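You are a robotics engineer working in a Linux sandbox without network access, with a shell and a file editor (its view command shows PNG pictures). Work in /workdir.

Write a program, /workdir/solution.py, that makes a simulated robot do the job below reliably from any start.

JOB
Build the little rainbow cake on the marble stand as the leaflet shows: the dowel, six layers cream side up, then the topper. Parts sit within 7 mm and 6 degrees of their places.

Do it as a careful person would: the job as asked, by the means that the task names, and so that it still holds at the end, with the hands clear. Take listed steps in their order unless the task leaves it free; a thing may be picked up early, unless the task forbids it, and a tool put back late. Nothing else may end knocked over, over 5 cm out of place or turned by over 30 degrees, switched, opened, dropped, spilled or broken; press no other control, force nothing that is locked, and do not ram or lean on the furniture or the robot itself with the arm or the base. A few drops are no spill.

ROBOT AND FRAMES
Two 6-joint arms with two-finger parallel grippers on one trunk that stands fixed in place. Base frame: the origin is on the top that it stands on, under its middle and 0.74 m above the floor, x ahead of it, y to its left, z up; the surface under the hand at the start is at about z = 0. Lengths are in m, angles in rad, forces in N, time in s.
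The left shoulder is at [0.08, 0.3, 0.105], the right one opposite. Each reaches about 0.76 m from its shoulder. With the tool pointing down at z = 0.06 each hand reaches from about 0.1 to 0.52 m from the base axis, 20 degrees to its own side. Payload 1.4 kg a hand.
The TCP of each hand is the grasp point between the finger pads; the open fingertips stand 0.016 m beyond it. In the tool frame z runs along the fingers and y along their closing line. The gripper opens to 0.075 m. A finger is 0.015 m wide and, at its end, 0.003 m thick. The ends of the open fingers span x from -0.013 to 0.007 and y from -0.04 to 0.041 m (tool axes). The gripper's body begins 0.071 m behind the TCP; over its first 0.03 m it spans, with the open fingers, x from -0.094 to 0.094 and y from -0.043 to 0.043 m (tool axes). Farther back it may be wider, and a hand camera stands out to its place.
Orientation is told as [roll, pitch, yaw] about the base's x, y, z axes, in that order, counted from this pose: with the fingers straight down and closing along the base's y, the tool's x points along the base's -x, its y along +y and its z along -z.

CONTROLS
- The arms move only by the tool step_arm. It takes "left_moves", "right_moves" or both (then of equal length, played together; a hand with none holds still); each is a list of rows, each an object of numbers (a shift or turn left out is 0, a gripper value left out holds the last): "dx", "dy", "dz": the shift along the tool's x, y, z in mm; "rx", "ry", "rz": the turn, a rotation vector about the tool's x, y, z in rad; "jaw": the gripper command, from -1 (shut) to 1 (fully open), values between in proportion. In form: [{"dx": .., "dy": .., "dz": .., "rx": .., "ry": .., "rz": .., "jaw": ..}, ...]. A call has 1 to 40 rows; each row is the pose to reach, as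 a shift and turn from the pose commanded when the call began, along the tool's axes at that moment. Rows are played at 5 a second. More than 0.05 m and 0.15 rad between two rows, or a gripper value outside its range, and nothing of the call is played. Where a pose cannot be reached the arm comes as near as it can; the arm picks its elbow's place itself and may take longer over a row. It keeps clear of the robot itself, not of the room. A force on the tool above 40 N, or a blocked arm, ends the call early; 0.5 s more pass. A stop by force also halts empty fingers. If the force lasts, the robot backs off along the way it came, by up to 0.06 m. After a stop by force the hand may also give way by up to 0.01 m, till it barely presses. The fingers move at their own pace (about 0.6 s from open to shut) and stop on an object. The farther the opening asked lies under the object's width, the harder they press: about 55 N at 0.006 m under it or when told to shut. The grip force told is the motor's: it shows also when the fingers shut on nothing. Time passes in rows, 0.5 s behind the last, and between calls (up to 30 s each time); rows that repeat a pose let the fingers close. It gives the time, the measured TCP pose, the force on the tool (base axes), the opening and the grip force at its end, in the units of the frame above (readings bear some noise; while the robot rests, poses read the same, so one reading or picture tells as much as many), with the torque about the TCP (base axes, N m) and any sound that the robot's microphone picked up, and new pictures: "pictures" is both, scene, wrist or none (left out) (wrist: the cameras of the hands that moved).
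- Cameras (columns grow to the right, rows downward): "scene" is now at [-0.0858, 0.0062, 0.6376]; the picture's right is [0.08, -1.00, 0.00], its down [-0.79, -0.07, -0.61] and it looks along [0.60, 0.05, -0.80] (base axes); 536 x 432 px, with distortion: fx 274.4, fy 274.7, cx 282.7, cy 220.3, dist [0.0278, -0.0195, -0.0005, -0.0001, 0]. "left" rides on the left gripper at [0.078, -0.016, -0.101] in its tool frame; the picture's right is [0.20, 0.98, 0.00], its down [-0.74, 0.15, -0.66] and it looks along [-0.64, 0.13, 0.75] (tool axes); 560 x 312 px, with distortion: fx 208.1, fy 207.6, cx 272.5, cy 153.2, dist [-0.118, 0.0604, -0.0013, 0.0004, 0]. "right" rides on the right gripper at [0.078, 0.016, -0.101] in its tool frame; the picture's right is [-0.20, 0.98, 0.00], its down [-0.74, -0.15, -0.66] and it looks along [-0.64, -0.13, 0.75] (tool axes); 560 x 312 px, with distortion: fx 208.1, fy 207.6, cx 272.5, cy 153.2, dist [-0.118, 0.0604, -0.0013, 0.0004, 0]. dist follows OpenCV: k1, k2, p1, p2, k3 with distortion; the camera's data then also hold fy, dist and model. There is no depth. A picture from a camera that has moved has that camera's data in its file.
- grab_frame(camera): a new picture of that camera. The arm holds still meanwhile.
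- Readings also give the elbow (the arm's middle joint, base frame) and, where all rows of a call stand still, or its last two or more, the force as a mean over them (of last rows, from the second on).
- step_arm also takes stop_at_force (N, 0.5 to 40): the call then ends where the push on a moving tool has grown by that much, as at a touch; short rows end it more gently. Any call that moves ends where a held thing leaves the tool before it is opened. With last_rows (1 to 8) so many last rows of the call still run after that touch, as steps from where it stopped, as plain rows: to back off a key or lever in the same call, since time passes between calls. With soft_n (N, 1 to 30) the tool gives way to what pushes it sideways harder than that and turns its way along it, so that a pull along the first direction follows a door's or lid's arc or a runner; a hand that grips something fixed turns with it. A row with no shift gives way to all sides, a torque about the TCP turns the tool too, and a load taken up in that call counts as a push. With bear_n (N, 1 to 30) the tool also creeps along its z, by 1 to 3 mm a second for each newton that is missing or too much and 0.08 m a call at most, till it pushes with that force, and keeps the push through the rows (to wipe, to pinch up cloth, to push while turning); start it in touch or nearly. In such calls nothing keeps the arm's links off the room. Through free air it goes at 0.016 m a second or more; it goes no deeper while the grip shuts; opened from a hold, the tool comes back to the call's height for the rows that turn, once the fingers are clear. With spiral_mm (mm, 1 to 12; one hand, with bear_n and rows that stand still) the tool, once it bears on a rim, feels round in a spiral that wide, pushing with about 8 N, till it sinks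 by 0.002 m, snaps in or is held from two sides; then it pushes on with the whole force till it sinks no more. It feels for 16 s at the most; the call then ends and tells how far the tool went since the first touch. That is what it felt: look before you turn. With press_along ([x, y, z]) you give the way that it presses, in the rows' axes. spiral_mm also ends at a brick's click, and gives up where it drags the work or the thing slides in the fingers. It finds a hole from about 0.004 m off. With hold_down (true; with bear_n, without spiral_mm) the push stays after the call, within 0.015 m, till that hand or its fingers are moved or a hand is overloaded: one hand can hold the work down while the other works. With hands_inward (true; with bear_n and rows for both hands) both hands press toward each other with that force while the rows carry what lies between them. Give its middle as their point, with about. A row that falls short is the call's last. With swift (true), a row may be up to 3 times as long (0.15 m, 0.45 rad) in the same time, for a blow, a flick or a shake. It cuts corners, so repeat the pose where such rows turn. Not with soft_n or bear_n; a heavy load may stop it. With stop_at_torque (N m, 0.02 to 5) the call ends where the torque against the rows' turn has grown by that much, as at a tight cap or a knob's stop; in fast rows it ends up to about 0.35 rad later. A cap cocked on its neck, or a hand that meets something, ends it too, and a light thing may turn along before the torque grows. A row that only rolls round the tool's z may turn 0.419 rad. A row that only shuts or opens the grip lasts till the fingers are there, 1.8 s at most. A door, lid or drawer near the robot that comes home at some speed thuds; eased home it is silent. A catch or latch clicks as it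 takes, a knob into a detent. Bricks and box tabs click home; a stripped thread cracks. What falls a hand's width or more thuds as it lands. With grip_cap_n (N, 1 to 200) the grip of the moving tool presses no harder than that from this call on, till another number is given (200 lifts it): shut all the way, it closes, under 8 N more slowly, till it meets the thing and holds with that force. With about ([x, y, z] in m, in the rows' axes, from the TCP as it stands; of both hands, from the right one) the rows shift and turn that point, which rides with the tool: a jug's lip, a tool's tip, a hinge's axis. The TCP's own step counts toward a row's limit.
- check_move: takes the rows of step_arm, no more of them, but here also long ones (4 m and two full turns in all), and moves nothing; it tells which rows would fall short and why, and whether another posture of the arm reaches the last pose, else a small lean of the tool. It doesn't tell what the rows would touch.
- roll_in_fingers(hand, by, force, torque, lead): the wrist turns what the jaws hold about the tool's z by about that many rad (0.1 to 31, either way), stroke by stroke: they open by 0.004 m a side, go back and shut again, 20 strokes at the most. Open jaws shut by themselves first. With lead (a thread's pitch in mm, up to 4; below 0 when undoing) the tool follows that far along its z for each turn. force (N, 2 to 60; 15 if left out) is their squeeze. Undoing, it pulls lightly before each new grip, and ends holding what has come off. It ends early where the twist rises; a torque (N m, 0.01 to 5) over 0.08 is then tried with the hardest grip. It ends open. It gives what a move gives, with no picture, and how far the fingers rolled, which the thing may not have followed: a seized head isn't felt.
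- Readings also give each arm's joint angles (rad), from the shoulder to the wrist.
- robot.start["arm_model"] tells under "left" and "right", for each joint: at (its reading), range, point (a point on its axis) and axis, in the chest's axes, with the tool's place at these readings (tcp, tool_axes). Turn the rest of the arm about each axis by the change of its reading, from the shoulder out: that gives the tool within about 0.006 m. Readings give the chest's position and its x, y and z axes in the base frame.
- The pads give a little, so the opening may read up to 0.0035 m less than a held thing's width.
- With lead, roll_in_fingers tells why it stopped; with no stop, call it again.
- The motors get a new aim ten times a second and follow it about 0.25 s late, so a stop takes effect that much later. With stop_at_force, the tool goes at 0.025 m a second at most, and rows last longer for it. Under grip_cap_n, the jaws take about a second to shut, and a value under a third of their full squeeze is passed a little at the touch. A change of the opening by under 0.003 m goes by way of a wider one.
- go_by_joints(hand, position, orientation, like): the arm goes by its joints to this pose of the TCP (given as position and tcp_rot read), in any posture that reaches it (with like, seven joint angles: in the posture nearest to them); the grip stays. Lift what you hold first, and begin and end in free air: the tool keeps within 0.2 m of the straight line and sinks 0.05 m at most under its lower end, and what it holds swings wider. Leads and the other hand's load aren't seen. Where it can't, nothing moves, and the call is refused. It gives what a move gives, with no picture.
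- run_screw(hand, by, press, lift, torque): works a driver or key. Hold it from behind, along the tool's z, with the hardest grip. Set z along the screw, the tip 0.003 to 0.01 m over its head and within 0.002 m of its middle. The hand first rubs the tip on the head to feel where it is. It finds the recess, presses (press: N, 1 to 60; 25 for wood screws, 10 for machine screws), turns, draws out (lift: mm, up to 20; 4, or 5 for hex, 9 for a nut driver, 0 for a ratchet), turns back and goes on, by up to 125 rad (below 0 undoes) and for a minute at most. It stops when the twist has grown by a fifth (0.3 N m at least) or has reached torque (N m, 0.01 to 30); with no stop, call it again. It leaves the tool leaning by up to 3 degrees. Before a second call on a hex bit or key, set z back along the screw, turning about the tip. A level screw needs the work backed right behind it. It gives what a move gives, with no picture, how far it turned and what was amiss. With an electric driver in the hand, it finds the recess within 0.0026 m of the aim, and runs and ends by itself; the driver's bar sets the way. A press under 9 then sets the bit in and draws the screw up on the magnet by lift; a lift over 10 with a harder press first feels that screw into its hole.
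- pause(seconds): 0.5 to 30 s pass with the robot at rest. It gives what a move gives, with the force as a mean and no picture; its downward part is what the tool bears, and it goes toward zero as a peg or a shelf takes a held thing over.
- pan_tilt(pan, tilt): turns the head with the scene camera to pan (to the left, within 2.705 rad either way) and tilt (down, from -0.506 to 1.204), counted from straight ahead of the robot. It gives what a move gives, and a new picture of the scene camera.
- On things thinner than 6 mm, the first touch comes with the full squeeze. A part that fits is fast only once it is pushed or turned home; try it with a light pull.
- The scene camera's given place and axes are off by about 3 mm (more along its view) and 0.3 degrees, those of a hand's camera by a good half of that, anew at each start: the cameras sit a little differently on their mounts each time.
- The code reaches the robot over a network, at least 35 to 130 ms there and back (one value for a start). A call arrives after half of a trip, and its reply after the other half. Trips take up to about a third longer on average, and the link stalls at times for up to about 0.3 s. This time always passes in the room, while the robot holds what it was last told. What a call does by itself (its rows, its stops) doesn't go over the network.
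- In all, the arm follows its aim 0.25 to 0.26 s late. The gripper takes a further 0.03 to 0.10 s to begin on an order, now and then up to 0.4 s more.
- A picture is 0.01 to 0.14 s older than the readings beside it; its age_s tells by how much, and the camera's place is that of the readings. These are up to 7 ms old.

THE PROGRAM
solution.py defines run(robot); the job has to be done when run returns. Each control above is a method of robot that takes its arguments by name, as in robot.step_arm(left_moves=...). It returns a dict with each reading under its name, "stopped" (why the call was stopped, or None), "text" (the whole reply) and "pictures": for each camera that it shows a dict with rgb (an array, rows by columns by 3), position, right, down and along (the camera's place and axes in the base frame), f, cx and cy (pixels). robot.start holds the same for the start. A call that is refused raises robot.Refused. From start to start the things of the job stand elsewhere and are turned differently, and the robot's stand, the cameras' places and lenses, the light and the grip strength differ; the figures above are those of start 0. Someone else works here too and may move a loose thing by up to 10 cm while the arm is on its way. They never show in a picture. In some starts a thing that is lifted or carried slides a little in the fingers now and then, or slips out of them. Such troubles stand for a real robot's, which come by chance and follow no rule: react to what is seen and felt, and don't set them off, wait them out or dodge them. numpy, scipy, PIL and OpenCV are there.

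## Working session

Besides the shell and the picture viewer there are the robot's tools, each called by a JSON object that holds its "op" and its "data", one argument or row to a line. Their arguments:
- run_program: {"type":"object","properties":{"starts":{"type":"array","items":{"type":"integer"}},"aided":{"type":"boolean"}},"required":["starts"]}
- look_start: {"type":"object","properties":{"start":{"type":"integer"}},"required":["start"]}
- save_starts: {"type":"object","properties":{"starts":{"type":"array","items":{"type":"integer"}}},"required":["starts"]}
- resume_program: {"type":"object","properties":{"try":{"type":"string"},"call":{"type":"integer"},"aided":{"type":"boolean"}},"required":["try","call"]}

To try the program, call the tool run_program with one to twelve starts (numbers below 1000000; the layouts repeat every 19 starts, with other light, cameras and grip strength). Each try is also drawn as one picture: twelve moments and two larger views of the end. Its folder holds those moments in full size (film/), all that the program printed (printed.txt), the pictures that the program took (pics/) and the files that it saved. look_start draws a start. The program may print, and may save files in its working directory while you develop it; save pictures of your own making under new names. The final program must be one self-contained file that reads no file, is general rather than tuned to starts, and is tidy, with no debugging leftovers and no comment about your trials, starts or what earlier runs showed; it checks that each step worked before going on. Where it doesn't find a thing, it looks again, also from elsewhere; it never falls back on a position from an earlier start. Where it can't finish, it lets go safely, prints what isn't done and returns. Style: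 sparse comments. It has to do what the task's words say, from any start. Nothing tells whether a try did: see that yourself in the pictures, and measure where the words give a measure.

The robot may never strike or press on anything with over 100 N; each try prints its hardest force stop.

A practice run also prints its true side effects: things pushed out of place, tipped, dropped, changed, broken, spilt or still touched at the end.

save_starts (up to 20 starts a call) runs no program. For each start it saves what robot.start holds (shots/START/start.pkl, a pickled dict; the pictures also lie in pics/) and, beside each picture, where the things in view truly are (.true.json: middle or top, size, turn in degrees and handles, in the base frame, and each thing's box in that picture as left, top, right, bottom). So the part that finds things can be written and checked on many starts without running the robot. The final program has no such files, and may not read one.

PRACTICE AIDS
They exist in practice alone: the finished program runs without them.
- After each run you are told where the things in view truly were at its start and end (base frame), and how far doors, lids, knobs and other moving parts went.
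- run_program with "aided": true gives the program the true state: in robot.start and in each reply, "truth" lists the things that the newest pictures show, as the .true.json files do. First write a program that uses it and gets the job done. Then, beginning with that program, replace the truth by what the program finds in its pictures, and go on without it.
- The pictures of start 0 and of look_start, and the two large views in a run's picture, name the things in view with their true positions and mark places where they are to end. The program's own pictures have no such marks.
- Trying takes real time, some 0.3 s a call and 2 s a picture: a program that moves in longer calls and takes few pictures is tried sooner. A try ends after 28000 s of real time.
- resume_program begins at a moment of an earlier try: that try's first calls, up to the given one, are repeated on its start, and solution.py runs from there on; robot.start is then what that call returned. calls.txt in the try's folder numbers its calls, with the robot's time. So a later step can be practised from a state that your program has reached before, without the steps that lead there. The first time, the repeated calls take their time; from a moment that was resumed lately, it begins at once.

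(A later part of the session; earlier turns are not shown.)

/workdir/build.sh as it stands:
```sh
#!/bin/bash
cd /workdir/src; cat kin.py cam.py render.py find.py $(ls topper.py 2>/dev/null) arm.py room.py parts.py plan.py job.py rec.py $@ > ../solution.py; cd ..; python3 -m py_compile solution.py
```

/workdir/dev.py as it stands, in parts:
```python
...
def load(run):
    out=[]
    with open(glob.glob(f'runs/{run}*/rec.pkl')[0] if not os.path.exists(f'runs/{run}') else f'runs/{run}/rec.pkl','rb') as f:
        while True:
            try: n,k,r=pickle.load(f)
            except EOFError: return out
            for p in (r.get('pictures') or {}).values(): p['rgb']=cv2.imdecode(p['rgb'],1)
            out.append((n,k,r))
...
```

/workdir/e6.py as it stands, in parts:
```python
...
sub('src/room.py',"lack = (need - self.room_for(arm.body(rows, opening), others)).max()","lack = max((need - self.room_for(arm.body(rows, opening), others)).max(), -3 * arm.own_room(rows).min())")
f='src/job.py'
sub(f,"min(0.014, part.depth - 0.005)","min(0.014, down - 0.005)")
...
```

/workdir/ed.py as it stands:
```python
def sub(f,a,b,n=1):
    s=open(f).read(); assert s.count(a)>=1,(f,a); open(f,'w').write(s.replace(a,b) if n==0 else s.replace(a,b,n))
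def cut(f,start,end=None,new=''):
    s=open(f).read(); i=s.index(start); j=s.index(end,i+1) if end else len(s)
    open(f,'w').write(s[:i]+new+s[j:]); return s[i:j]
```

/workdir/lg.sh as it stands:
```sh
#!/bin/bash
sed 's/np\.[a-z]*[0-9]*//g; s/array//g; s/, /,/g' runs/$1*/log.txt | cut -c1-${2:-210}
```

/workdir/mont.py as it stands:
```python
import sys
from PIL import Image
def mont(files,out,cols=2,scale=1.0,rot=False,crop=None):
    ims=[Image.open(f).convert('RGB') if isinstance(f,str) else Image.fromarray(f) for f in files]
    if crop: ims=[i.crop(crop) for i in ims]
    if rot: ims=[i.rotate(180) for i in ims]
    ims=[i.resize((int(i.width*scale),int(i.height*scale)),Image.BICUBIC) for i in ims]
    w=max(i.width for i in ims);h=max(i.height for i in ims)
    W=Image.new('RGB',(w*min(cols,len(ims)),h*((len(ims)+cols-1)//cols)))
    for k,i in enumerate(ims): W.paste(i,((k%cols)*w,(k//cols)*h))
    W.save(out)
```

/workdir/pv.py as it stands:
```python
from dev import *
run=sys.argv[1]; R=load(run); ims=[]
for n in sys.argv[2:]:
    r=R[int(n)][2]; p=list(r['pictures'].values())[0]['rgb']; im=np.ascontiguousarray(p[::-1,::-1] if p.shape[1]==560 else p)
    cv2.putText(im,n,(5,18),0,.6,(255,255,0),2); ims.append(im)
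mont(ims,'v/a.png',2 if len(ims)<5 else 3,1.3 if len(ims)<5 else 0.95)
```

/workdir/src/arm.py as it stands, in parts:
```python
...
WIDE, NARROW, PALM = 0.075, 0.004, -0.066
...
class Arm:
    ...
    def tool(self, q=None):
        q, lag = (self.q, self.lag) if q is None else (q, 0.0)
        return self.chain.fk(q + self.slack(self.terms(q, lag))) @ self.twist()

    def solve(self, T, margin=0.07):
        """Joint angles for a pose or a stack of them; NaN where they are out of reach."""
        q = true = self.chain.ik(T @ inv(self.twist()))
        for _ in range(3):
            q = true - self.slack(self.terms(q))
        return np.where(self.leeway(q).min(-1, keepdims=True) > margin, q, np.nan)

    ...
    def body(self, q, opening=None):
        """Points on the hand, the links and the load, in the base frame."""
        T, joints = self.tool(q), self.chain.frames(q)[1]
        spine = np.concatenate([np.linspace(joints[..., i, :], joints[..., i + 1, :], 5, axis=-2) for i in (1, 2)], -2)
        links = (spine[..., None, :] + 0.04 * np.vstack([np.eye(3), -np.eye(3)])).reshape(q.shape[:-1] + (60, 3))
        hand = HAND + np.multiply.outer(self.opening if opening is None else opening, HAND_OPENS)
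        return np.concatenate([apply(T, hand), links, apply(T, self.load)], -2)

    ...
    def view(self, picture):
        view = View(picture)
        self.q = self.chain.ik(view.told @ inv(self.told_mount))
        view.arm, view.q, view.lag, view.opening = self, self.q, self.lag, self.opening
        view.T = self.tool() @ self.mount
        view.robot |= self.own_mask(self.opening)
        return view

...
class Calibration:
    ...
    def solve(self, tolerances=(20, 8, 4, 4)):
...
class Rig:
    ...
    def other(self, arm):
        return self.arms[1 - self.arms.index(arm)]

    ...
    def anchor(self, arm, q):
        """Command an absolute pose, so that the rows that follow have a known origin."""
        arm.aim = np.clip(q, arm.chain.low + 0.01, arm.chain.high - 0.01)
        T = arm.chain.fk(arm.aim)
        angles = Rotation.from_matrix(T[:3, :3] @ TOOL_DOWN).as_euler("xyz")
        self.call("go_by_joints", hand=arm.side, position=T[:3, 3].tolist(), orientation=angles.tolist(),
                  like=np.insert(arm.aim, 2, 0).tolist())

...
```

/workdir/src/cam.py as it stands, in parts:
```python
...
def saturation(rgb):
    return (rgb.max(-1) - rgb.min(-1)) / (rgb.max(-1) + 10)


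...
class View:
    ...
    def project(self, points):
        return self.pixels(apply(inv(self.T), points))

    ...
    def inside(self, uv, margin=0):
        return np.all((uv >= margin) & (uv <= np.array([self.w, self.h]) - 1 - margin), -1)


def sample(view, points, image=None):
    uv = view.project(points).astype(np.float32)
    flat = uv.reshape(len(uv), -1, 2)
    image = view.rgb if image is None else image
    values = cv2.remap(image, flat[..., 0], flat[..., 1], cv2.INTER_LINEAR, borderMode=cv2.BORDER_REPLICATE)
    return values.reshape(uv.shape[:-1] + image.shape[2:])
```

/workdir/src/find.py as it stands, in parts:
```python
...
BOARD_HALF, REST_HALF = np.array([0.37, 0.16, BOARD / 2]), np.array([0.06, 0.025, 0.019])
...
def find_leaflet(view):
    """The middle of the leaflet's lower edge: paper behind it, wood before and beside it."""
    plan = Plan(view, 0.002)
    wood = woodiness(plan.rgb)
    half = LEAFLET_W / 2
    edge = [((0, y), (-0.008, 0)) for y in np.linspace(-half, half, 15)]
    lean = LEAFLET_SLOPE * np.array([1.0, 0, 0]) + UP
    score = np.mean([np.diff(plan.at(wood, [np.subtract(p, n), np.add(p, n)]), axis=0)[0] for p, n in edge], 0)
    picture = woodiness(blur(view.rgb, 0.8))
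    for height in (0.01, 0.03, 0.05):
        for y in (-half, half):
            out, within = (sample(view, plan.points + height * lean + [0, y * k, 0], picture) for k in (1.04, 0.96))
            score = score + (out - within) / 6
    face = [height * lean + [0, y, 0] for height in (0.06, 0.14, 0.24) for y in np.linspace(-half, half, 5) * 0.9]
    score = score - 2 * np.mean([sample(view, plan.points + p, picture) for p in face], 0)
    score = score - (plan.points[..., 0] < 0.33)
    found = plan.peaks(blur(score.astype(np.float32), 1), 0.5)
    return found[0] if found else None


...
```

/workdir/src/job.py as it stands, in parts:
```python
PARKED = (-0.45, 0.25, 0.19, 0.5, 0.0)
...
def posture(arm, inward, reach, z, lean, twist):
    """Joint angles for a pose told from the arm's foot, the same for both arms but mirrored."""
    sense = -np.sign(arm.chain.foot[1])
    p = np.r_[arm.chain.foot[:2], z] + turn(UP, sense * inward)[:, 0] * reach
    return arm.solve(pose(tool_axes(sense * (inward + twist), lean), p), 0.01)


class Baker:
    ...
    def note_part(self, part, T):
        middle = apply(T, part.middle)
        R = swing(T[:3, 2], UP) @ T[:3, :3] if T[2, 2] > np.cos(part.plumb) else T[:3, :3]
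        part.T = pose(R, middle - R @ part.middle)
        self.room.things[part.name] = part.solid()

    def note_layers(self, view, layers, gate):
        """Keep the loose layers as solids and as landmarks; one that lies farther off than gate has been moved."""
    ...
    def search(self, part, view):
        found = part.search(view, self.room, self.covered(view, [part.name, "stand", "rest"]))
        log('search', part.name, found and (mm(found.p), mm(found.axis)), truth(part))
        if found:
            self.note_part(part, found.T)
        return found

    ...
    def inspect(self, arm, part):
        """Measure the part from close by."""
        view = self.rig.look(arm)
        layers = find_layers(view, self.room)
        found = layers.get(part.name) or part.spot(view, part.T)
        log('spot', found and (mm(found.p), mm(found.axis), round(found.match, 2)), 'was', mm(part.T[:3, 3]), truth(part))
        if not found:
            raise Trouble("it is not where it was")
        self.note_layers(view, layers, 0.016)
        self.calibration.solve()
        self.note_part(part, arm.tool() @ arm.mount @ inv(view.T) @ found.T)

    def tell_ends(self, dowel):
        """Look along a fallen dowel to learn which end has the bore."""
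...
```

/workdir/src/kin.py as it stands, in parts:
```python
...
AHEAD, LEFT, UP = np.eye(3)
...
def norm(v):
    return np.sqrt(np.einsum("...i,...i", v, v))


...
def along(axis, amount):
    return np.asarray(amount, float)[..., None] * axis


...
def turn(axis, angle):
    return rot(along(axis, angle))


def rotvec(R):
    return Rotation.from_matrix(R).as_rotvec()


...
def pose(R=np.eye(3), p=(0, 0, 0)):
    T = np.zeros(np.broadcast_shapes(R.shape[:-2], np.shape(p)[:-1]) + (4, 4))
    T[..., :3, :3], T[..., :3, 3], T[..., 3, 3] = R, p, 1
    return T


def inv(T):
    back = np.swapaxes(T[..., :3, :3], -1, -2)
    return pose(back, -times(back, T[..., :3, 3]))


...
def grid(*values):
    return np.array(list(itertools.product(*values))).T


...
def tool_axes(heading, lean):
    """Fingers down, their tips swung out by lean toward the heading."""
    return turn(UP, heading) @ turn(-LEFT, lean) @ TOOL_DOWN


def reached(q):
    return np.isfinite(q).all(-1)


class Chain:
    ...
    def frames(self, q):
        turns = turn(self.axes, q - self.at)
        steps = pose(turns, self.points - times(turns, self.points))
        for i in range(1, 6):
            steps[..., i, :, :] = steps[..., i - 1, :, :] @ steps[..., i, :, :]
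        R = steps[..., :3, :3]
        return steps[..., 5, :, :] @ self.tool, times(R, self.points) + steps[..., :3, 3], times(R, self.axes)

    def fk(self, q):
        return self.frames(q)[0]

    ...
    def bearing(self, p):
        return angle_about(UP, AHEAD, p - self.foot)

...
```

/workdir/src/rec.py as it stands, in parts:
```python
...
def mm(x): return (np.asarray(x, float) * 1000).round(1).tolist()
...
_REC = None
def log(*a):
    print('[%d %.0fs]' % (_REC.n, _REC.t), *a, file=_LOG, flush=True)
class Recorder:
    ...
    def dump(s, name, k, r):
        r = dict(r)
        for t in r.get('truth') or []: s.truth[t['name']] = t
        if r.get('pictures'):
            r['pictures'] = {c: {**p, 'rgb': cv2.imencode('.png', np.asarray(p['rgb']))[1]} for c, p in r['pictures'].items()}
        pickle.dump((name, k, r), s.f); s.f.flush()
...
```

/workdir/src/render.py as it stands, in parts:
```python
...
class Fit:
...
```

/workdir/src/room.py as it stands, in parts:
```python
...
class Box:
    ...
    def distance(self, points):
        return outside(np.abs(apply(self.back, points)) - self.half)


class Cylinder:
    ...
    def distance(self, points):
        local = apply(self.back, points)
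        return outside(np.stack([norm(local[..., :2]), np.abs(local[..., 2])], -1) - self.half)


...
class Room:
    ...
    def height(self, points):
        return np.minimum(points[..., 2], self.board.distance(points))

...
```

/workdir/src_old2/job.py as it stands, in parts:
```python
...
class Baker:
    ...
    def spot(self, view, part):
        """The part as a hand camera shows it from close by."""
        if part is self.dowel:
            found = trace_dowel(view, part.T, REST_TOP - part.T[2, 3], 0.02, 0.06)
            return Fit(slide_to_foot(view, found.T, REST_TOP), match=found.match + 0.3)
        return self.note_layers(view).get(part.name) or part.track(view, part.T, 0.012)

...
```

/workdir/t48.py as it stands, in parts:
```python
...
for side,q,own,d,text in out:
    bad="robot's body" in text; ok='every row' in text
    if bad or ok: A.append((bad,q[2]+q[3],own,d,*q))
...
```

View /workdir/v/a.png

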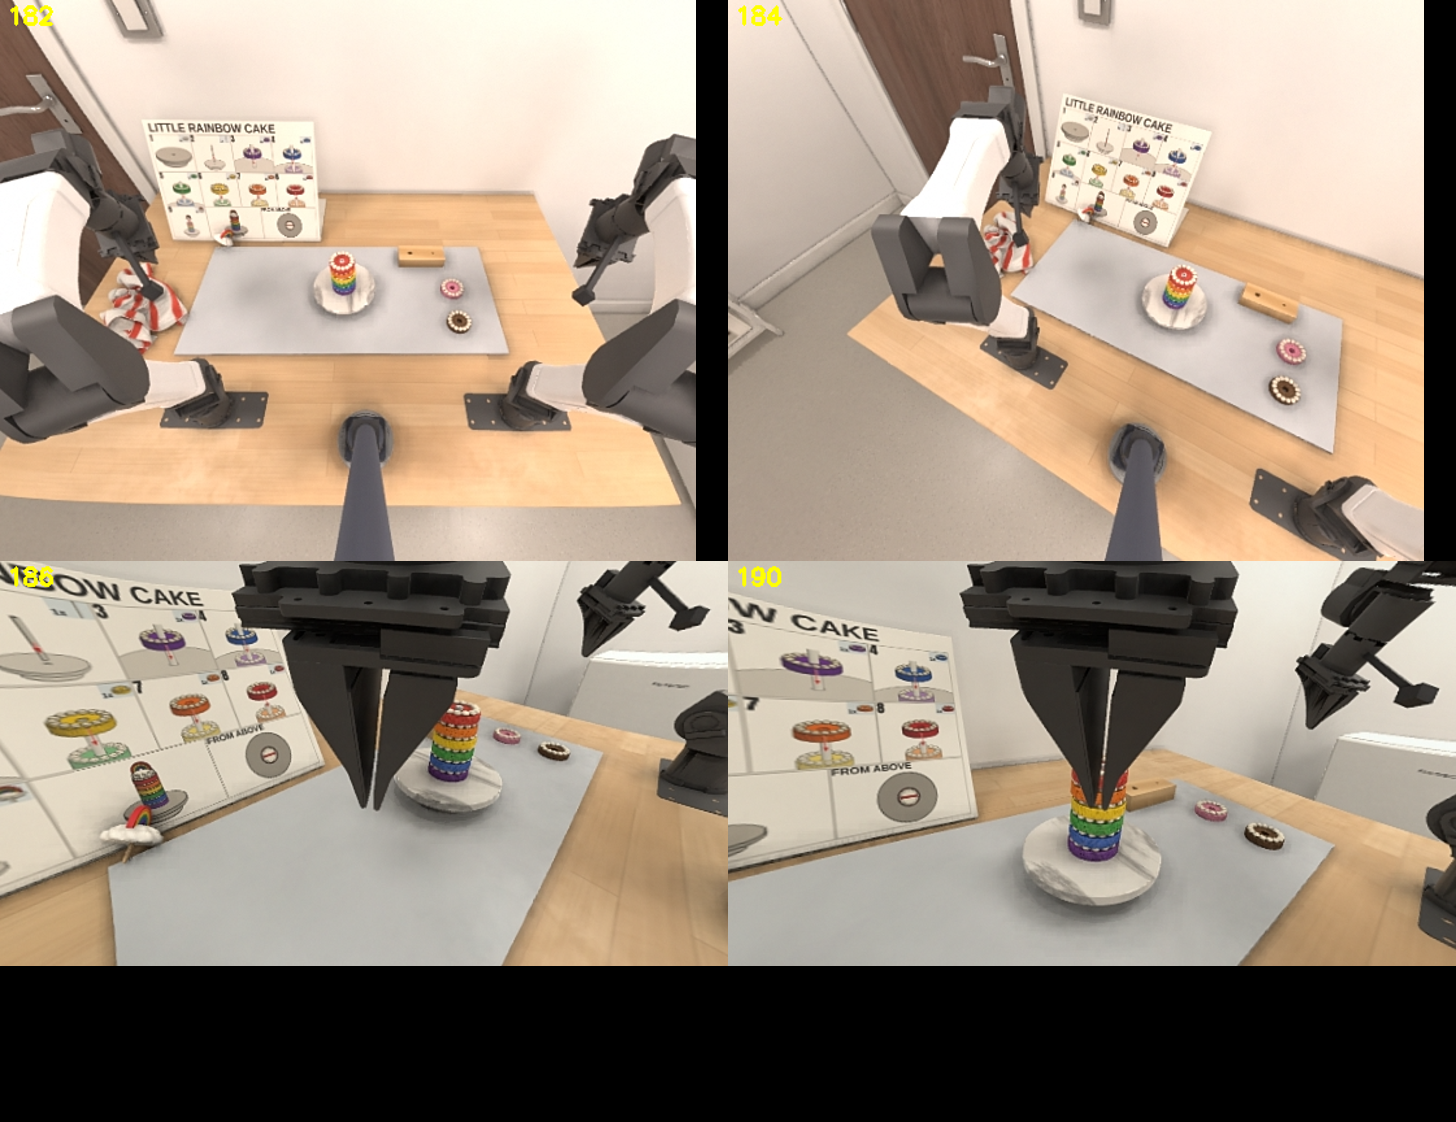

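```bash
cd /workdir && ./lg.sh 025_start37 200 | grep -B5 -A5 TROUBLE | grep -v "stock\|CHECK"; ./lg.sh 025_start28 200 | grep "^\[42 "; python3 pv.py 025_start28 42; sed -n 1,88p src/find.py
```

```text
[14 32s] spot ([476.5,-199.3,14.0],[-2.1,11.8,999.9],(0.56)) was [460.0,-200.0,14.0] ('TRUE',[451,-200,74],0,-90.0)
[14 32s] choose dowel right -0.7 lean 0.58 width [38.0,10.0] q [0.249  0.2504 1.818  0.4505 1.5603 0.0005]
[16 41s] at grasp [479.1,-199.5,-3.0] [-3.4,29.8,999.6] 0.79 off [12.4,2.0,7.5] lag [-1.5,17.6,2.8,12.0,4.4,-2.8] ('TRUE',[455,-198,74],5,-91.0)
[18 47s] at grasp [478.9,-197.4,-3.0] [0.0,-0.0,1000.0] 0.76 off [13.1,-0.3,7.0] lag [-0.7,17.8,7.8,12.9,7.1,-2.6] ('TRUE',[455,-197,74],5,-91.0)
[20 53s] at grasp [479.1,-199.1,-3.0] [-1.0,7.9,1000.0] 0.76 off [13.3,-0.8,6.7] lag [1.2,20.1,9.5,16.0,8.5,-3.3] ('TRUE',[455,-197,74],5,-92.0)
[20 53s] TROUBLE dowel the fingers do not get round it ('TRUE',[455,-197,74],5,-92.0)
[25 64s] new place of blue [169.7,-77.3,2.2]
[25 64s] search dowel ([457.5,-197.5,14.0],[0.0,0.0,1000.0]) ('TRUE',[452,-199,74],0,-76.0)
[25 64s] choose dowel right 0.14 lean 0.58 width [38.0,10.0] q [ 0.1859  0.2094  1.7858  0.6111  1.2609 -0.5218]
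[42 82s] spot ([251.7,226.9,10.1],[8.6,-2.1,1000.0],(0.91)) was [244.2,227.6,8.1] ('TRUE',[240,230,16],0,-178.0)
[42 82s] new place of blue [511.1,237.1,-0.8]
[42 82s] choose purple left 0.64 lean 0.47 width [75.0,56.0] q [ 0.5323 -0.3639  2.5189  0.782   2.0043  1.0462]


ORDER = ["purple", "blue", "green", "yellow", "orange", "red"]
# Logarithms of a sponge's colour over that of its cream, less their mean.
TINTS = {"purple": (0.03, -0.36, 0.33), "blue": (-0.40, -0.08, 0.48), "green": (-0.22, 0.38, -0.16),
         "yellow": (0.38, 0.27, -0.65), "orange": (0.58, 0.05, -0.63), "red": (0.63, -0.27, -0.36),
         "pink": (0.14, -0.16, 0.02), "brown": (0.24, 0.0, -0.24)}
CREAM_CAST = np.array([1.07, 1.01, 0.92])

BOARD = 0.008
BOARD_HALF, REST_HALF = np.array([0.37, 0.16, BOARD / 2]), np.array([0.06, 0.025, 0.019])
LAYER_R, LAYER_H, SPONGE_H, HOLE_R, BEADS, BEAD_RING = 0.028, 0.016, 0.0125, 0.006, 15, 0.0225
STAND_R, STAND_TOP, SOCKET = 0.075, 0.042, 0.0235
DOWEL_R, DOWEL_L, BORE_R = 0.005, 0.119, 0.0027
POLE = DOWEL_L - SOCKET
REST_TOP, REST_DOWEL_TOP = 0.038, 0.133
LEAFLET_W, LEAFLET_H, LEAFLET_SLOPE = 0.42, 0.265, 0.5

SPONGE = Lathe([(HOLE_R, 0), (LAYER_R, 0), (LAYER_R, SPONGE_H), (HOLE_R, SPONGE_H), (HOLE_R, 0), (0, 0)],
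               [0, 0, 0, 2, 3])
CREAM_BAND = Lathe([(0.027, SPONGE_H), (0.026, 0.0147), (BEAD_RING, 0.0157), (0.019, 0.0147), (0.018, SPONGE_H)],
                   [1] * 4)
CREAM = Balls(ring(BEAD_RING, 0.0128, BEADS), 0.0051, 0.0035, 1)


def pole(height):
    return Lathe([(DOWEL_R, 0), (DOWEL_R, height), (BORE_R, height), (0, height)], [4, 4, 5])


def layer_shape(cream, spike=0.0):
    return Shape([SPONGE, cream] + [pole(spike)] * (spike > 0), [(LAYER_R, 0), (LAYER_R, LAYER_H), (DOWEL_R, spike)],
                 LAYER_H / 2 * UP, ((1, 4), (0, 2), (), ()))


LAYER = layer_shape(CREAM_BAND)


class Plan:
    """A picture laid out flat on a level plane over the table."""
    CELL = 0.0025

    def __init__(self, view, z, hidden=False):
        x, y = np.meshgrid(np.arange(0, 0.74, self.CELL), np.arange(-0.62, 0.66, self.CELL), indexing="ij")
        self.points = np.stack([x, y, np.full_like(x, z)], -1)
        self.rgb = blur(sample(view, self.points), 0.8)
        self.seen = view.inside(view.project(self.points)) & (sample(view, self.points, (view.robot | hidden) * 1.0) < 0.5)

    def at(self, image, offsets):
        return np.stack([np.roll(image, -np.round(o[:2] / self.CELL).astype(int), (0, 1)) for o in np.array(offsets)])

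    def peaks(self, score, floor):
        i, j = np.nonzero((score == ndimage.maximum_filter(score, 15)) & (score > floor) & self.seen)
        return [(self.points[i[k], j[k]], score[i[k], j[k]]) for k in np.argsort(-score[i, j])]


def layer_spots(view):
    """Pale rings round coloured middles; a tilted layer's ring looks narrower."""
    plan = Plan(view, BOARD + SPONGE_H)
    pale, plain = np.log(plan.rgb.min(-1) + 20), -2 * saturation(plan.rgb)
    inner, *outer = (np.array([plan.at(x, ring(r, 0, 12)) for x in (pale, plain)]) for r in (0.0095, 0.0175, 0.022))
    step = (np.array(outer) - inner).min(1).max(0)
    return [p for p, _ in plan.peaks(blur(np.sort(step, 0)[1:5].mean(0), 1), 0.06)[:16]]


def colour_name(colours):
    if 0 not in colours or 1 not in colours or saturation(colours[1]) > 0.42:
        return None
    tint = np.log(np.maximum(colours[0], 4) / np.maximum(colours[1], 4))
    dark, tint = tint.max() < -0.65, tint - tint.mean()
    name = max(TINTS, key=lambda n: unit(TINTS[n]) @ tint)
    strength = np.linalg.norm(tint)
    if name in ("orange", "brown"):
        name = "brown" if dark else "orange"
    if unit(TINTS[name]) @ tint > 0.95 * strength and strength > 0.55 * np.linalg.norm(TINTS[name]):
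        return name


def sponge_hues(name):
    """A function that tells how plain each pixel is and how much it has of this sponge's colour."""
    def hues(rgb):
        shares = np.log((np.abs(rgb) + 3) / CREAM_CAST) @ unit(np.array([TINTS[n] for n in ORDER])).T
        own, most = shares[..., ORDER.index(name)], np.maximum(shares.max(-1), 0.01)
        shade = np.minimum((own / norm(TINTS[name]) - 0.4) / 0.3, (own / most - 0.975) / 0.02)
        return np.clip([plainness(rgb), shade, 0 * shade], 0, 1)

    return hues
```

View /workdir/v/a.png

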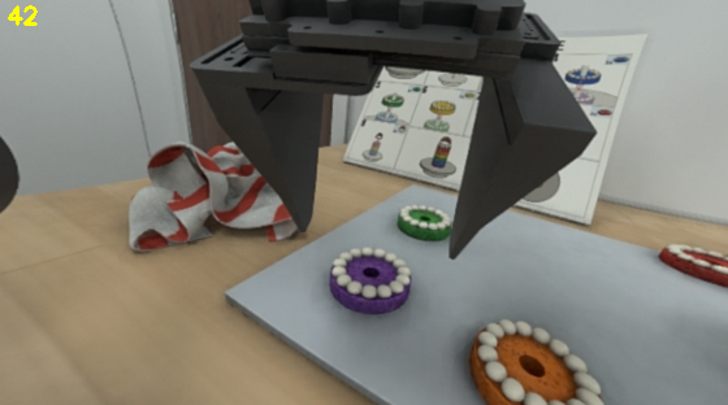

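```bash
cd /workdir && python3 pv.py 025_start37 14 16 27 29; grep -n "^def trace_dowel" -A48 src/find.py | cut -d- -f2- ; ./lg.sh 025_start37 200 | sed -n '/^\[2[5-9] /p' | grep -v stock; for r in runs/02[35]*; do grep -m3 -E "spot|at grasp" $r/log.txt | sed 's/np.float32//; s/, /,/g' | awk '{printf "%s %s | ", $4, $5}' | cut -c1-130; grep -m1 -o "TRUE.*" $r/log.txt; done
```

```text
220:def trace_dowel(view, T, start, reach, tilt, hidden=False):
    """Move the dowel across the line of sight onto a pale, even stripe between two edges."""
    heights, cell = np.arange(start + 0.003, DOWEL_L - 0.002, 0.001), DOWEL_R / 10
    middle = apply(T, heights.mean() * UP)
    side = unit(np.cross(T[:3, 2], middle - view.T[:3, 3]))
    half = int((reach + 0.06 * tilt) / cell) + 16
    points = apply(T, along(UP, heights))[:, None] + along(side, np.arange(-half, half + 1) * cell)
    strip = sample(view, points)
    free = (sample(view, points, (view.robot | hidden) * 1.0) < 0.5) & view.inside(view.project(points))
    edge, rough = (norm(ndimage.gaussian_filter(np.log(strip + 10), (1.5, 1, 0), order)) for order in ((0, 1, 0), (1, 0, 0)))
    edge, rough = (edge / (edge + 0.025) - 0.3) * free, rough / (rough + 0.05)
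    unlike = ndimage.uniform_filter1d((rough + 4 * np.maximum(saturation(strip) - 0.2, 0)) * free, 13, axis=1)
    score = np.roll(edge, 10, 1) + np.roll(edge, -10, 1) - unlike
    offset = slope = 0.0
    for span, step, lean in ((reach, cell, np.arange(-tilt, tilt + 0.005, 0.01)), (cell, cell / 5, np.linspace(-0.008, 0.008, 9))):
        offsets, slopes = grid(offset + np.arange(-span, span + step / 2, step), slope + lean)
        columns = half + (offsets[:, None] + slopes[:, None] * (heights - heights.mean())) / cell
        scores = ndimage.map_coordinates(score, np.broadcast_arrays(np.arange(len(heights)), columns), order=2).sum(1)
        scores /= max(free.mean(1).sum(), 5)
        best = (scores - 0.05 * (offsets / reach) ** 2 - 0.05 * (slopes / tilt) ** 2).argmax()
        offset, slope = offsets[best], slopes[best]
    R = swing(T[:3, 2], T[:3, 2] + slope * side) @ T[:3, :3]
    return Fit(pose(R, middle + offset * side - heights.mean() * R[:, 2]), match=scores[best])


def slide_to_foot(view, T, level):
    """Move a standing dowel along the line of sight till it meets the wood at that level."""
    foot = apply(T, (level - T[2, 3]) * UP)
    near = unit((view.T[:3, 3] - foot) * [1, 1, 0]) * (DOWEL_R + 0.0012)
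    points = foot + near + along(UP, np.arange(-0.016, 0.016, 0.0005))
    step = ndimage.gaussian_filter1d(saturation(sample(view, points)), 3, order=1)
    if step.min() > -0.012 or not view.inside(view.project(points)).all():
        return T
    return shifted(T, view.at_height(view.project(points[step.argmin()]), level) - near - foot)


def slide_to_end(view, T):
    """Move a hanging dowel along its length to the first edge across it."""
    near = unit((view.T[:3, 3] - T[:3, 3]) * [1, 1, 0]) * 0.8 * DOWEL_R
    shifts = along(T[:3, 2], np.arange(0.018, -0.022, -0.0005))
    points = (T[:3, 3] + near + shifts)[:, None] + along(np.cross(near, UP), np.linspace(-0.55, 0.55, 5))
    edge = norm(ndimage.gaussian_filter1d(np.log(sample(view, points) + 10).mean(1), 2, 0, 1))
    ends = np.flatnonzero((edge == ndimage.maximum_filter1d(edge, 7)) & (edge > max(0.014, 3 * np.percentile(edge, 25))))
    ends = ends[ends <= ends[:1].sum() + 17]
    return shifted(T, shifts[ends[edge[ends] > 0.4 * edge[ends].max()][0]]) if len(ends) else T


def laid_level(view, T, z):
    """Move both ends of the dowel along their lines of sight to that height."""
[25 64s] new place of blue [169.7,-77.3,2.2]
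[25 64s] search dowel ([457.5,-197.5,14.0],[0.0,0.0,1000.0]) ('TRUE',[452,-199,74],0,-76.0)
[25 64s] choose dowel right 0.14 lean 0.58 width [38.0,10.0] q [ 0.1859  0.2094  1.7858  0.6111  1.2609 -0.5218]
[27 73s] spot ([460.5,-195.9,14.0],[-19.8,25.1,999.5],(0.81)) was [457.5,-197.5,14.0] ('TRUE',[452,-199,74],0,-76.0)
[27 73s] choose dowel right -0.57 lean 0.58 width [38.0,10.0] q [ 0.1939  0.1953  1.8008  0.5838  1.2696 -0.516 ]
[29 82s] at grasp [453.0,-197.3,10.0] [1.2,-1.6,1000.0] 0.88 off [-0.7,2.9,-9.4] lag [1.3,-8.9,-4.5,0.3,-1.7,-0.3] ('TRUE',[452,-199,74],0,-76.0)
([463.8,-94.5,14.0],[-0.0,-0.0,1000.0],(0.71)) was | grasp [455.4,-96.3,7.2] | grasp [454.9,-96.7,7.2] | 
TRUE', [451, -100, 74], 0, -90.0)
([402.6,-199.5,14.0],[-0.0,-0.0,1000.0],(0.91)) was | grasp [402.2,-199.8,12.3] | ([394.2,221.3,11.0],[-9.1,-0.5,1000.0],(0.91)) w
TRUE', [401, -200, 74], 0, -90.0)
([455.6,-104.5,14.0],[-0.8,1.8,1000.0],(0.7)) was | grasp [447.7,-105.7,8.1] | grasp [448.8,-106.6,8.1] | 
TRUE', [446, -109, 74], 0, -91.0)
([433.0,-214.9,14.0],[-0.3,2.0,1000.0],(0.95)) was | grasp [435.0,-211.1,14.6] | ([255.0,240.7,9.6],[-0.1,-12.4,999.9],(0.88)) was
TRUE', [432, -206, 74], 0, -91.0)
([457.6,-110.0,14.0],[1.5,-3.7,1000.0],(0.68)) was | grasp [453.4,-109.9,9.4] | grasp [453.9,-109.4,9.4] | 
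TRUE', [448, -114, 74], 0, -89.0)
([447.2,-208.0,14.0],[-1.5,9.9,1000.0],(0.87)) was | grasp [450.0,-201.9,15.6] | grasp [450.8,-202.8,15.6] | 
TRUE', [451, -205, 74], 0, -89.0)
([440.7,-251.6,14.0],[-1.2,7.9,1000.0],(0.81)) was | grasp [449.7,-247.3,18.5] | grasp [450.3,-247.6,18.5] | 
TRUE', [442, -243, 74], 0, -90.0)
([457.0,-148.6,14.0],[-0.5,4.0,1000.0],(0.9)) was | grasp [454.5,-149.0,12.5] | grasp [454.0,-148.9,12.5] | 
TRUE', [451, -150, 74], 0, -90.0)
([410.0,-195.5,14.0],[0.3,-2.0,1000.0],(0.91)) was | grasp [411.6,-195.2,11.4] | ([167.7,109.0,18.0],[17.4,-23.1,999.6],(0.89)) wa
TRUE', [401, -200, 74], 0, -90.0)
([407.1,-200.0,14.0],[0.7,-3.9,1000.0],(0.69)) was | grasp [409.9,-198.5,11.9] | ([192.1,228.3,18.4],[12.3,-30.8,999.4],(0.87)) wa
TRUE', [401, -200, 74], 0, -90.0)
([445.6,-197.4,14.0],[-0.6,4.0,1000.0],(0.74)) was | grasp [449.8,-194.7,16.3] | grasp [449.8,-194.5,16.3] | 
TRUE', [441, -201, 74], 0, -89.0)
([458.1,-194.2,14.0],[1.3,-7.9,1000.0],(0.75)) was | grasp [461.0,-192.1,14.0] | ([284.4,236.2,8.5],[18.2,-13.8,999.7],(0.84)) was
TRUE', [451, -200, 74], 0, -90.0)
([450.7,-209.1,14.0],[1.5,-9.9,1000.0],(0.79)) was | grasp [455.3,-208.6,14.1] | ([174.5,-2.8,12.5],[-255.2,-17.9,966.7],(0.86)) w
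TRUE', [443, -214, 74], 0, -90.0)
([476.5,-199.3,14.0],[-2.1,11.8,999.9],(0.56)) was | grasp [479.1,-199.5,-3.0] | grasp [478.9,-197.4,-3.0] | 
TRUE', [451, -200, 74], 0, -90.0)
```

View /workdir/v/a.png

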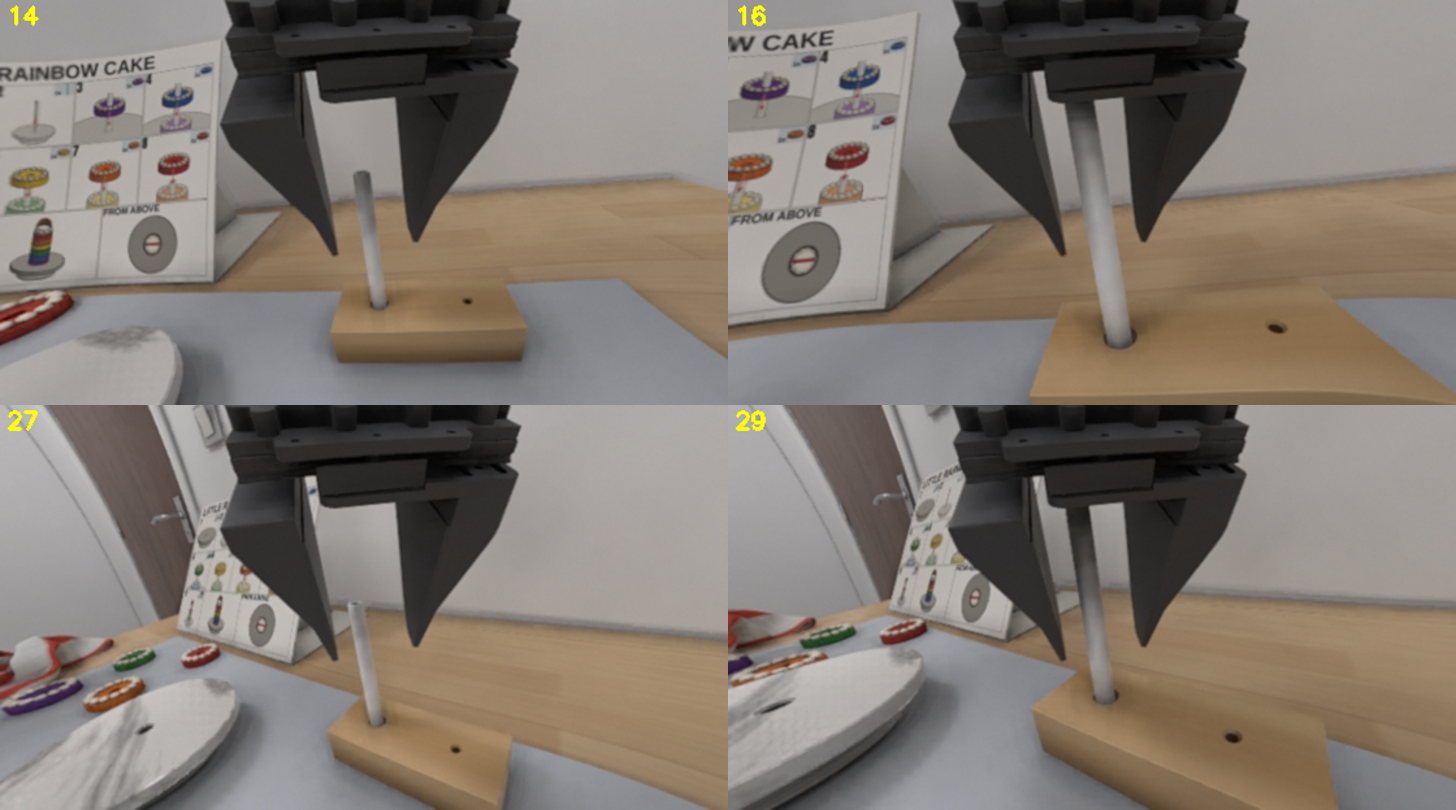

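```bash
cd /workdir && python3 - <<'E'
from ed import *
sub('src/job.py','''        found = layers.get(part.name) or part.spot(view, part.T)
        log('spot',''','''        self.note_layers(view, layers, 0.016)
        self.calibration.solve()
        before, view.T = view.T, arm.tool() @ arm.mount
        found = Fit(view.T @ inv(before) @ layers[part.name].T) if part.name in layers else part.spot(view, part.T)
        log('spot', mm(view.T[:3, 3] - before[:3, 3]),''')
sub('src/job.py','''        self.note_layers(view, layers, 0.016)
        self.calibration.solve()
        self.note_part(part, arm.tool() @ arm.mount @ inv(view.T) @ found.T)
''','''        self.note_part(part, found.T)
''')
sub('src/find.py','''    points = foot + near + along(UP, np.arange(-0.016, 0.016, 0.0005))
    step = ndimage.gaussian_filter1d(saturation(sample(view, points)), 3, order=1)
    if step.min() > -0.012 or not view.inside(view.project(points)).all():
''','''    points = foot + near + along(UP, np.arange(-0.025, 0.025, 0.0005))
    shown = ndimage.binary_erosion(view.inside(view.project(points)), iterations=6)
    step = ndimage.gaussian_filter1d(saturation(sample(view, points)), 3, order=1) * shown
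    if step.min() > -0.012:
''')
E
sed -n 100,108p src/find.py; cat src/cam.py | sed -n 1,80p | grep -n "def \|class "
cat > src/exp_self.py <<'E'

def _build(self):
    for arm in self.arms: self.rig.anchor(arm, posture(arm, *PARKED))
    self.room.board = Box(pose(p=[0.3, 0, -0.1]), BOARD_HALF)
    rng = np.random.default_rng(0); out = []; n = 4000
    for arm in self.arms:
        s = -np.sign(arm.chain.foot[1]); other = self.rig.other(arm)
        p = np.r_[other.chain.foot[:2], 0] + along(turn(UP, -s * rng.uniform(-0.6, 1.5, n))[..., 0], rng.uniform(0.07, 0.17, n)) + along(UP, rng.uniform(0.015, 0.09, n))
        q = arm.solve(pose(tool_axes(arm.chain.bearing(p) + rng.uniform(-1.3, 1.3, n), rng.uniform(0.1, 1.1, n)), p))
        q = q[reached(q)]; body = arm.body(q, WIDE)
        q = q[(self.room.height(body).min(-1) > 0) & (self.room.distance(body).min(-1) > 0.025)]
        for one in q[:220]:
            step = inv(arm.chain.fk(arm.aim)) @ arm.chain.fk(np.linspace(arm.aim, one, 7)[1:])
            rows = [dict(zip(("dx", "dy", "dz", "rx", "ry", "rz"), r)) for r in np.c_[step[:, :3, 3] * 1000, rotvec(step[:, :3, :3])].tolist()]
            r = _REC.robot.check_move(**{arm.side + '_moves': rows})
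            out.append((arm.side, one, arm.body(one, WIDE), other.chain.frames(other.q)[1], other.chain.foot, r['text']))
    pickle.dump(out, open('self.pkl', 'wb'))
Baker.build = _build
E
./build.sh exp_self.py
```

```text
def find_layers(view, room, loose=(0.03, 0.2)):
    """The layers that lie cream side up, by name."""
    layers = {}
    for p in layer_spots(view):
        found = fit_layer(view, pose(p=room.landing(view, p, SPONGE_H) - SPONGE_H * UP), loose)
        if found.name and found.match > max(0.75, layers[found.name].match if found.name in layers else 0):
            layers[found.name] = found
    return layers

3:def blur(image, sigma):
7:def saturation(rgb):
11:def plainness(rgb):
15:def balanced(rgb):
24:class View:
27:    def __init__(self, picture):
38:    def dark_masses(self):
48:    def pixels(self, local):
57:    def project(self, points):
60:    def rays(self, uv):
67:    def at_height(self, uv, z):
71:    def inside(self, uv, margin=0):
75:def sample(view, points, image=None):
```

{"op": "run_program", "data": {
  "starts": [33],
  "aided": true
}}

```text
start 33: the program ran to its end; ended at 50 s after 442 calls; force stops 0; side effects: none; picture: runs/026_start33/film.png
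truly, at the start (base frame, m): marble cake stand middle [0.246, -0.05, 0.025], turned -27.0 degrees; cake dowel middle [0.441, -0.201, 0.074], turned -89.0 degrees; purple sponge layer middle [0.4, 0.24, 0.017], turned 124.0 degrees; blue sponge layer middle [0.455, -0.357, 0.016], turned -79.0 degrees; green sponge layer middle [0.436, 0.039, 0.016], turned 124.0 degrees; yellow sponge layer middle [0.149, -0.231, 0.013], turned 10.0 degrees; orange sponge layer middle [0.555, -0.04, 0.008], turned 21.0 degrees; red sponge layer middle [0.217, 0.157, 0.017], turned -107.0 degrees; rainbow topper middle [0.549, -0.213, 0.02], turned -76.0 degrees; pink sponge layer middle [0.342, -0.302, 0.016], turned -89.0 degrees; dowel rest middle [0.441, -0.231, 0.023], turned -89.0 degrees; brown sponge layer middle [0.247, -0.303, 0.016], turned -89.0 degrees; tea towel middle [0.285, 0.447, 0.021], its own corners [[0.403, 0.466, 0.001], [0.276, 0.52, 0.001], [0.218, 0.379, 0.001], [0.245, 0.336, 0.0]], 22% lying open; rainbow cake leaflet middle [0.618, 0.231, 0.133], turned -91.0 degrees; grey backdrop board middle [0.329, -0.032, 0.004], turned -89.0 degrees
truly, at the end (base frame, m): marble cake stand middle [0.246, -0.05, 0.025], turned -27.0 degrees; cake dowel middle [0.441, -0.201, 0.074], turned -89.0 degrees; purple sponge layer middle [0.4, 0.24, 0.017], turned 124.0 degrees; blue sponge layer middle [0.455, -0.357, 0.016], turned -79.0 degrees; green sponge layer middle [0.436, 0.039, 0.016], turned 124.0 degrees; yellow sponge layer middle [0.149, -0.231, 0.013], turned 10.0 degrees; orange sponge layer middle [0.555, -0.04, 0.008], turned 21.0 degrees; red sponge layer middle [0.217, 0.157, 0.017], turned -107.0 degrees; rainbow topper middle [0.549, -0.213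, 0.02], turned -76.0 degrees; tea towel middle [0.284, 0.447, 0.021], its own corners [[0.403, 0.466, 0.001], [0.276, 0.52, 0.001], [0.217, 0.379, 0.001], [0.245, 0.336, 0.0]], 22% lying open; brown sponge layer middle [0.247, -0.303, 0.016], turned -89.0 degrees; pink sponge layer middle [0.342, -0.302, 0.016], turned -89.0 degrees; dowel rest middle [0.441, -0.231, 0.023], turned -89.0 degrees; rainbow cake leaflet middle [0.618, 0.231, 0.133], turned -91.0 degrees; grey backdrop board middle [0.329, -0.032, 0.004], turned -89.0 degrees
```

```bash
cd /workdir && cat > t50.py <<'E'
from dev import *
out=pickle.load(open('runs/026_start33/self.pkl','rb'))
import re,collections
print(collections.Counter(re.sub(r'[-\d.]+','N',o[5])[-90:][:60] for o in out).most_common(5)); print(out[0][3].round(3), out[0][4])
D=[(("meet" in o[5]),o) for o in out if "meet" in o[5] or 'every row' in o[5]]
bad=np.array([d[0] for d in D]); print(len(D),bad.sum())
for H in (.1,.13,.15,.17,.2,.3):
  for R in (0.0,.03,.05):
    d=np.array([Cylinder(pose(p=o[4]*[1,1,0]),R,H).distance(o[2]).min() for _,o in D])
    th=d[bad].max(); print(H,R,'max bad',mm(np.sort(d[bad])[-4:]),'good lost',(d[~bad]<th).sum(),'min good',mm(np.sort(d[~bad])[:2]))
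E
python3 t50.py
```

```text
[('every row is in reach', 284), ('he last pose from here; it does with the tool turned by [N, ', 66), ("he robot's body; short by N m and N rad; no clear posture re", 45), ('t the other arm; short by N m and N rad; no clear posture re', 39), ('t the shoulder); short by N m and N rad; no clear posture re', 3)]
[[ 0.06  -0.3    0.064]
 [ 0.078 -0.309  0.105]
 [-0.001 -0.271  0.354]
 [ 0.217 -0.375  0.427]
 [ 0.248 -0.39   0.361]
 [ 0.262 -0.396  0.329]] [ 0.0602 -0.3002  0.0641]
433 149
0.1 0.0 max bad [101.3, 101.4, 102.1, 103.6] good lost 150 min good [55.4, 55.9]
0.1 0.03 max bad [71.3, 71.4, 72.1, 73.6] good lost 147 min good [25.4, 25.9]
0.1 0.05 max bad [51.3, 51.4, 52.1, 53.6] good lost 143 min good [5.4, 5.9]
0.13 0.0 max bad [94.6, 100.0, 101.3, 101.4] good lost 157 min good [55.4, 55.9]
0.13 0.03 max bad [64.6, 71.3, 71.4, 73.6] good lost 172 min good [25.4, 25.9]
0.13 0.05 max bad [46.7, 51.3, 51.4, 53.6] good lost 169 min good [5.4, 5.9]
0.15 0.0 max bad [91.9, 94.6, 101.3, 101.4] good lost 172 min good [55.4, 55.9]
0.15 0.03 max bad [64.1, 64.6, 71.3, 71.4] good lost 171 min good [25.4, 25.9]
0.15 0.05 max bad [44.6, 47.2, 51.3, 51.4] good lost 167 min good [5.4, 5.9]
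0.17 0.0 max bad [91.2, 94.6, 101.3, 101.4] good lost 174 min good [49.1, 53.8]
0.17 0.03 max bad [61.2, 64.6, 71.3, 71.4] good lost 174 min good [23.8, 25.0]
0.17 0.05 max bad [41.2, 44.6, 51.3, 51.4] good lost 173 min good [3.8, 5.0]
0.2 0.0 max bad [91.2, 94.6, 101.3, 101.4] good lost 175 min good [43.4, 44.8]
0.2 0.03 max bad [61.2, 64.6, 71.3, 71.4] good lost 175 min good [13.4, 14.8]
0.2 0.05 max bad [41.2, 44.6, 51.3, 51.4] good lost 175 min good [-6.6, -0.1]
0.3 0.0 max bad [91.2, 94.6, 101.3, 101.4] good lost 175 min good [43.4, 44.8]
0.3 0.03 max bad [61.2, 64.6, 71.3, 71.4] good lost 175 min good [13.4, 14.8]
0.3 0.05 max bad [41.2, 44.6, 51.3, 51.4] good lost 175 min good [-6.6, -5.2]
```

```bash
cd /workdir && cat > t50.py <<'E'
from dev import *
out=pickle.load(open('runs/026_start33/self.pkl','rb'))
import re,collections
good=[o for o in out if 'every row' in o[5]]
for kind in ("robot's body","other arm"):
  B=[o for o in out if kind in o[5] and re.search(r'6 \(row',o[5])]; print(kind,len(B)); res=[]
  if 'body' in kind:
    for hx,hy,hz in grid((.036,.05),(.08,.1,.12),(.005,.02,.04,.06)).T:
      f=lambda o:Box(pose(p=o[4]*[1,1,0]),np.array([hx,hy,hz])).distance(o[2]).min()
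      db,dg=np.sort([f(o) for o in B]),np.array([f(o) for o in good]); res.append(((dg<db[-1]).sum(),(hx,hy,hz),mm(db[-4:]),mm(np.sort(dg)[:3])))
  else:
    for H,R,k in grid((.1,.13,.15,.2),(0,.03,.05),(0,.5,1,1.5)).T:
      f=lambda o:Cylinder(pose(p=(o[3][0]+k*(o[3][1]-o[3][0]))*[1,1,0]+.07*UP),R,H-.07).distance(o[2]).min()
      db,dg=np.sort([f(o) for o in B]),np.array([f(o) for o in good]); res.append(((dg<db[-1]).sum(),(H,R,k),mm(db[-4:]),mm(np.sort(dg)[:3])))
    f=lambda o:norm(np.linspace(o[3][1],o[3][2],20)[:,None]-o[2]).min()
    db,dg=np.sort([f(o) for o in B]),np.array([f(o) for o in good]); print('link',(dg<db[-1]).sum(),mm(db[-8:]),mm(np.sort(dg)[:3]))
  for r in sorted(res)[:4]: print(str(r).replace('np.float64',''))
E
python3 t50.py
```

```text
robot's body 72
(np.int64(23), ((0.05), (0.12), (0.06)), [-5.6, -5.1, -5.0, -4.1], [-23.2, -16.1, -15.6])
(np.int64(35), ((0.036), (0.1), (0.04)), [14.1, 15.9, 17.2, 17.3], [-3.2, 2.9, 4.3])
(np.int64(38), ((0.036), (0.1), (0.06)), [5.9, 8.1, 10.7, 11.6], [-3.2, -2.6, -2.0])
(np.int64(41), ((0.036), (0.12), (0.06)), [0.5, 1.9, 3.5, 5.1], [-11.3, -7.8, -7.3])
other arm 77
link 45 [52.7, 52.9, 53.1, 53.4, 53.6, 54.2, 58.1, 66.2] [44.8, 45.6, 49.2]
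(np.int64(24), ((0.1), (0.03), (0.0)), [38.6, 39.5, 41.7, 42.2], [25.9, 26.4, 27.6])
(np.int64(24), ((0.1), (0.03), (0.5)), [36.5, 36.8, 37.0, 37.9], [22.7, 24.5, 25.1])
(np.int64(25), ((0.1), (0.0), (0.0)), [67.7, 68.6, 71.4, 71.5], [55.9, 55.9, 57.6])
(np.int64(25), ((0.1), (0.0), (0.5)), [64.1, 66.0, 66.0, 67.1], [52.5, 54.5, 55.1])
```

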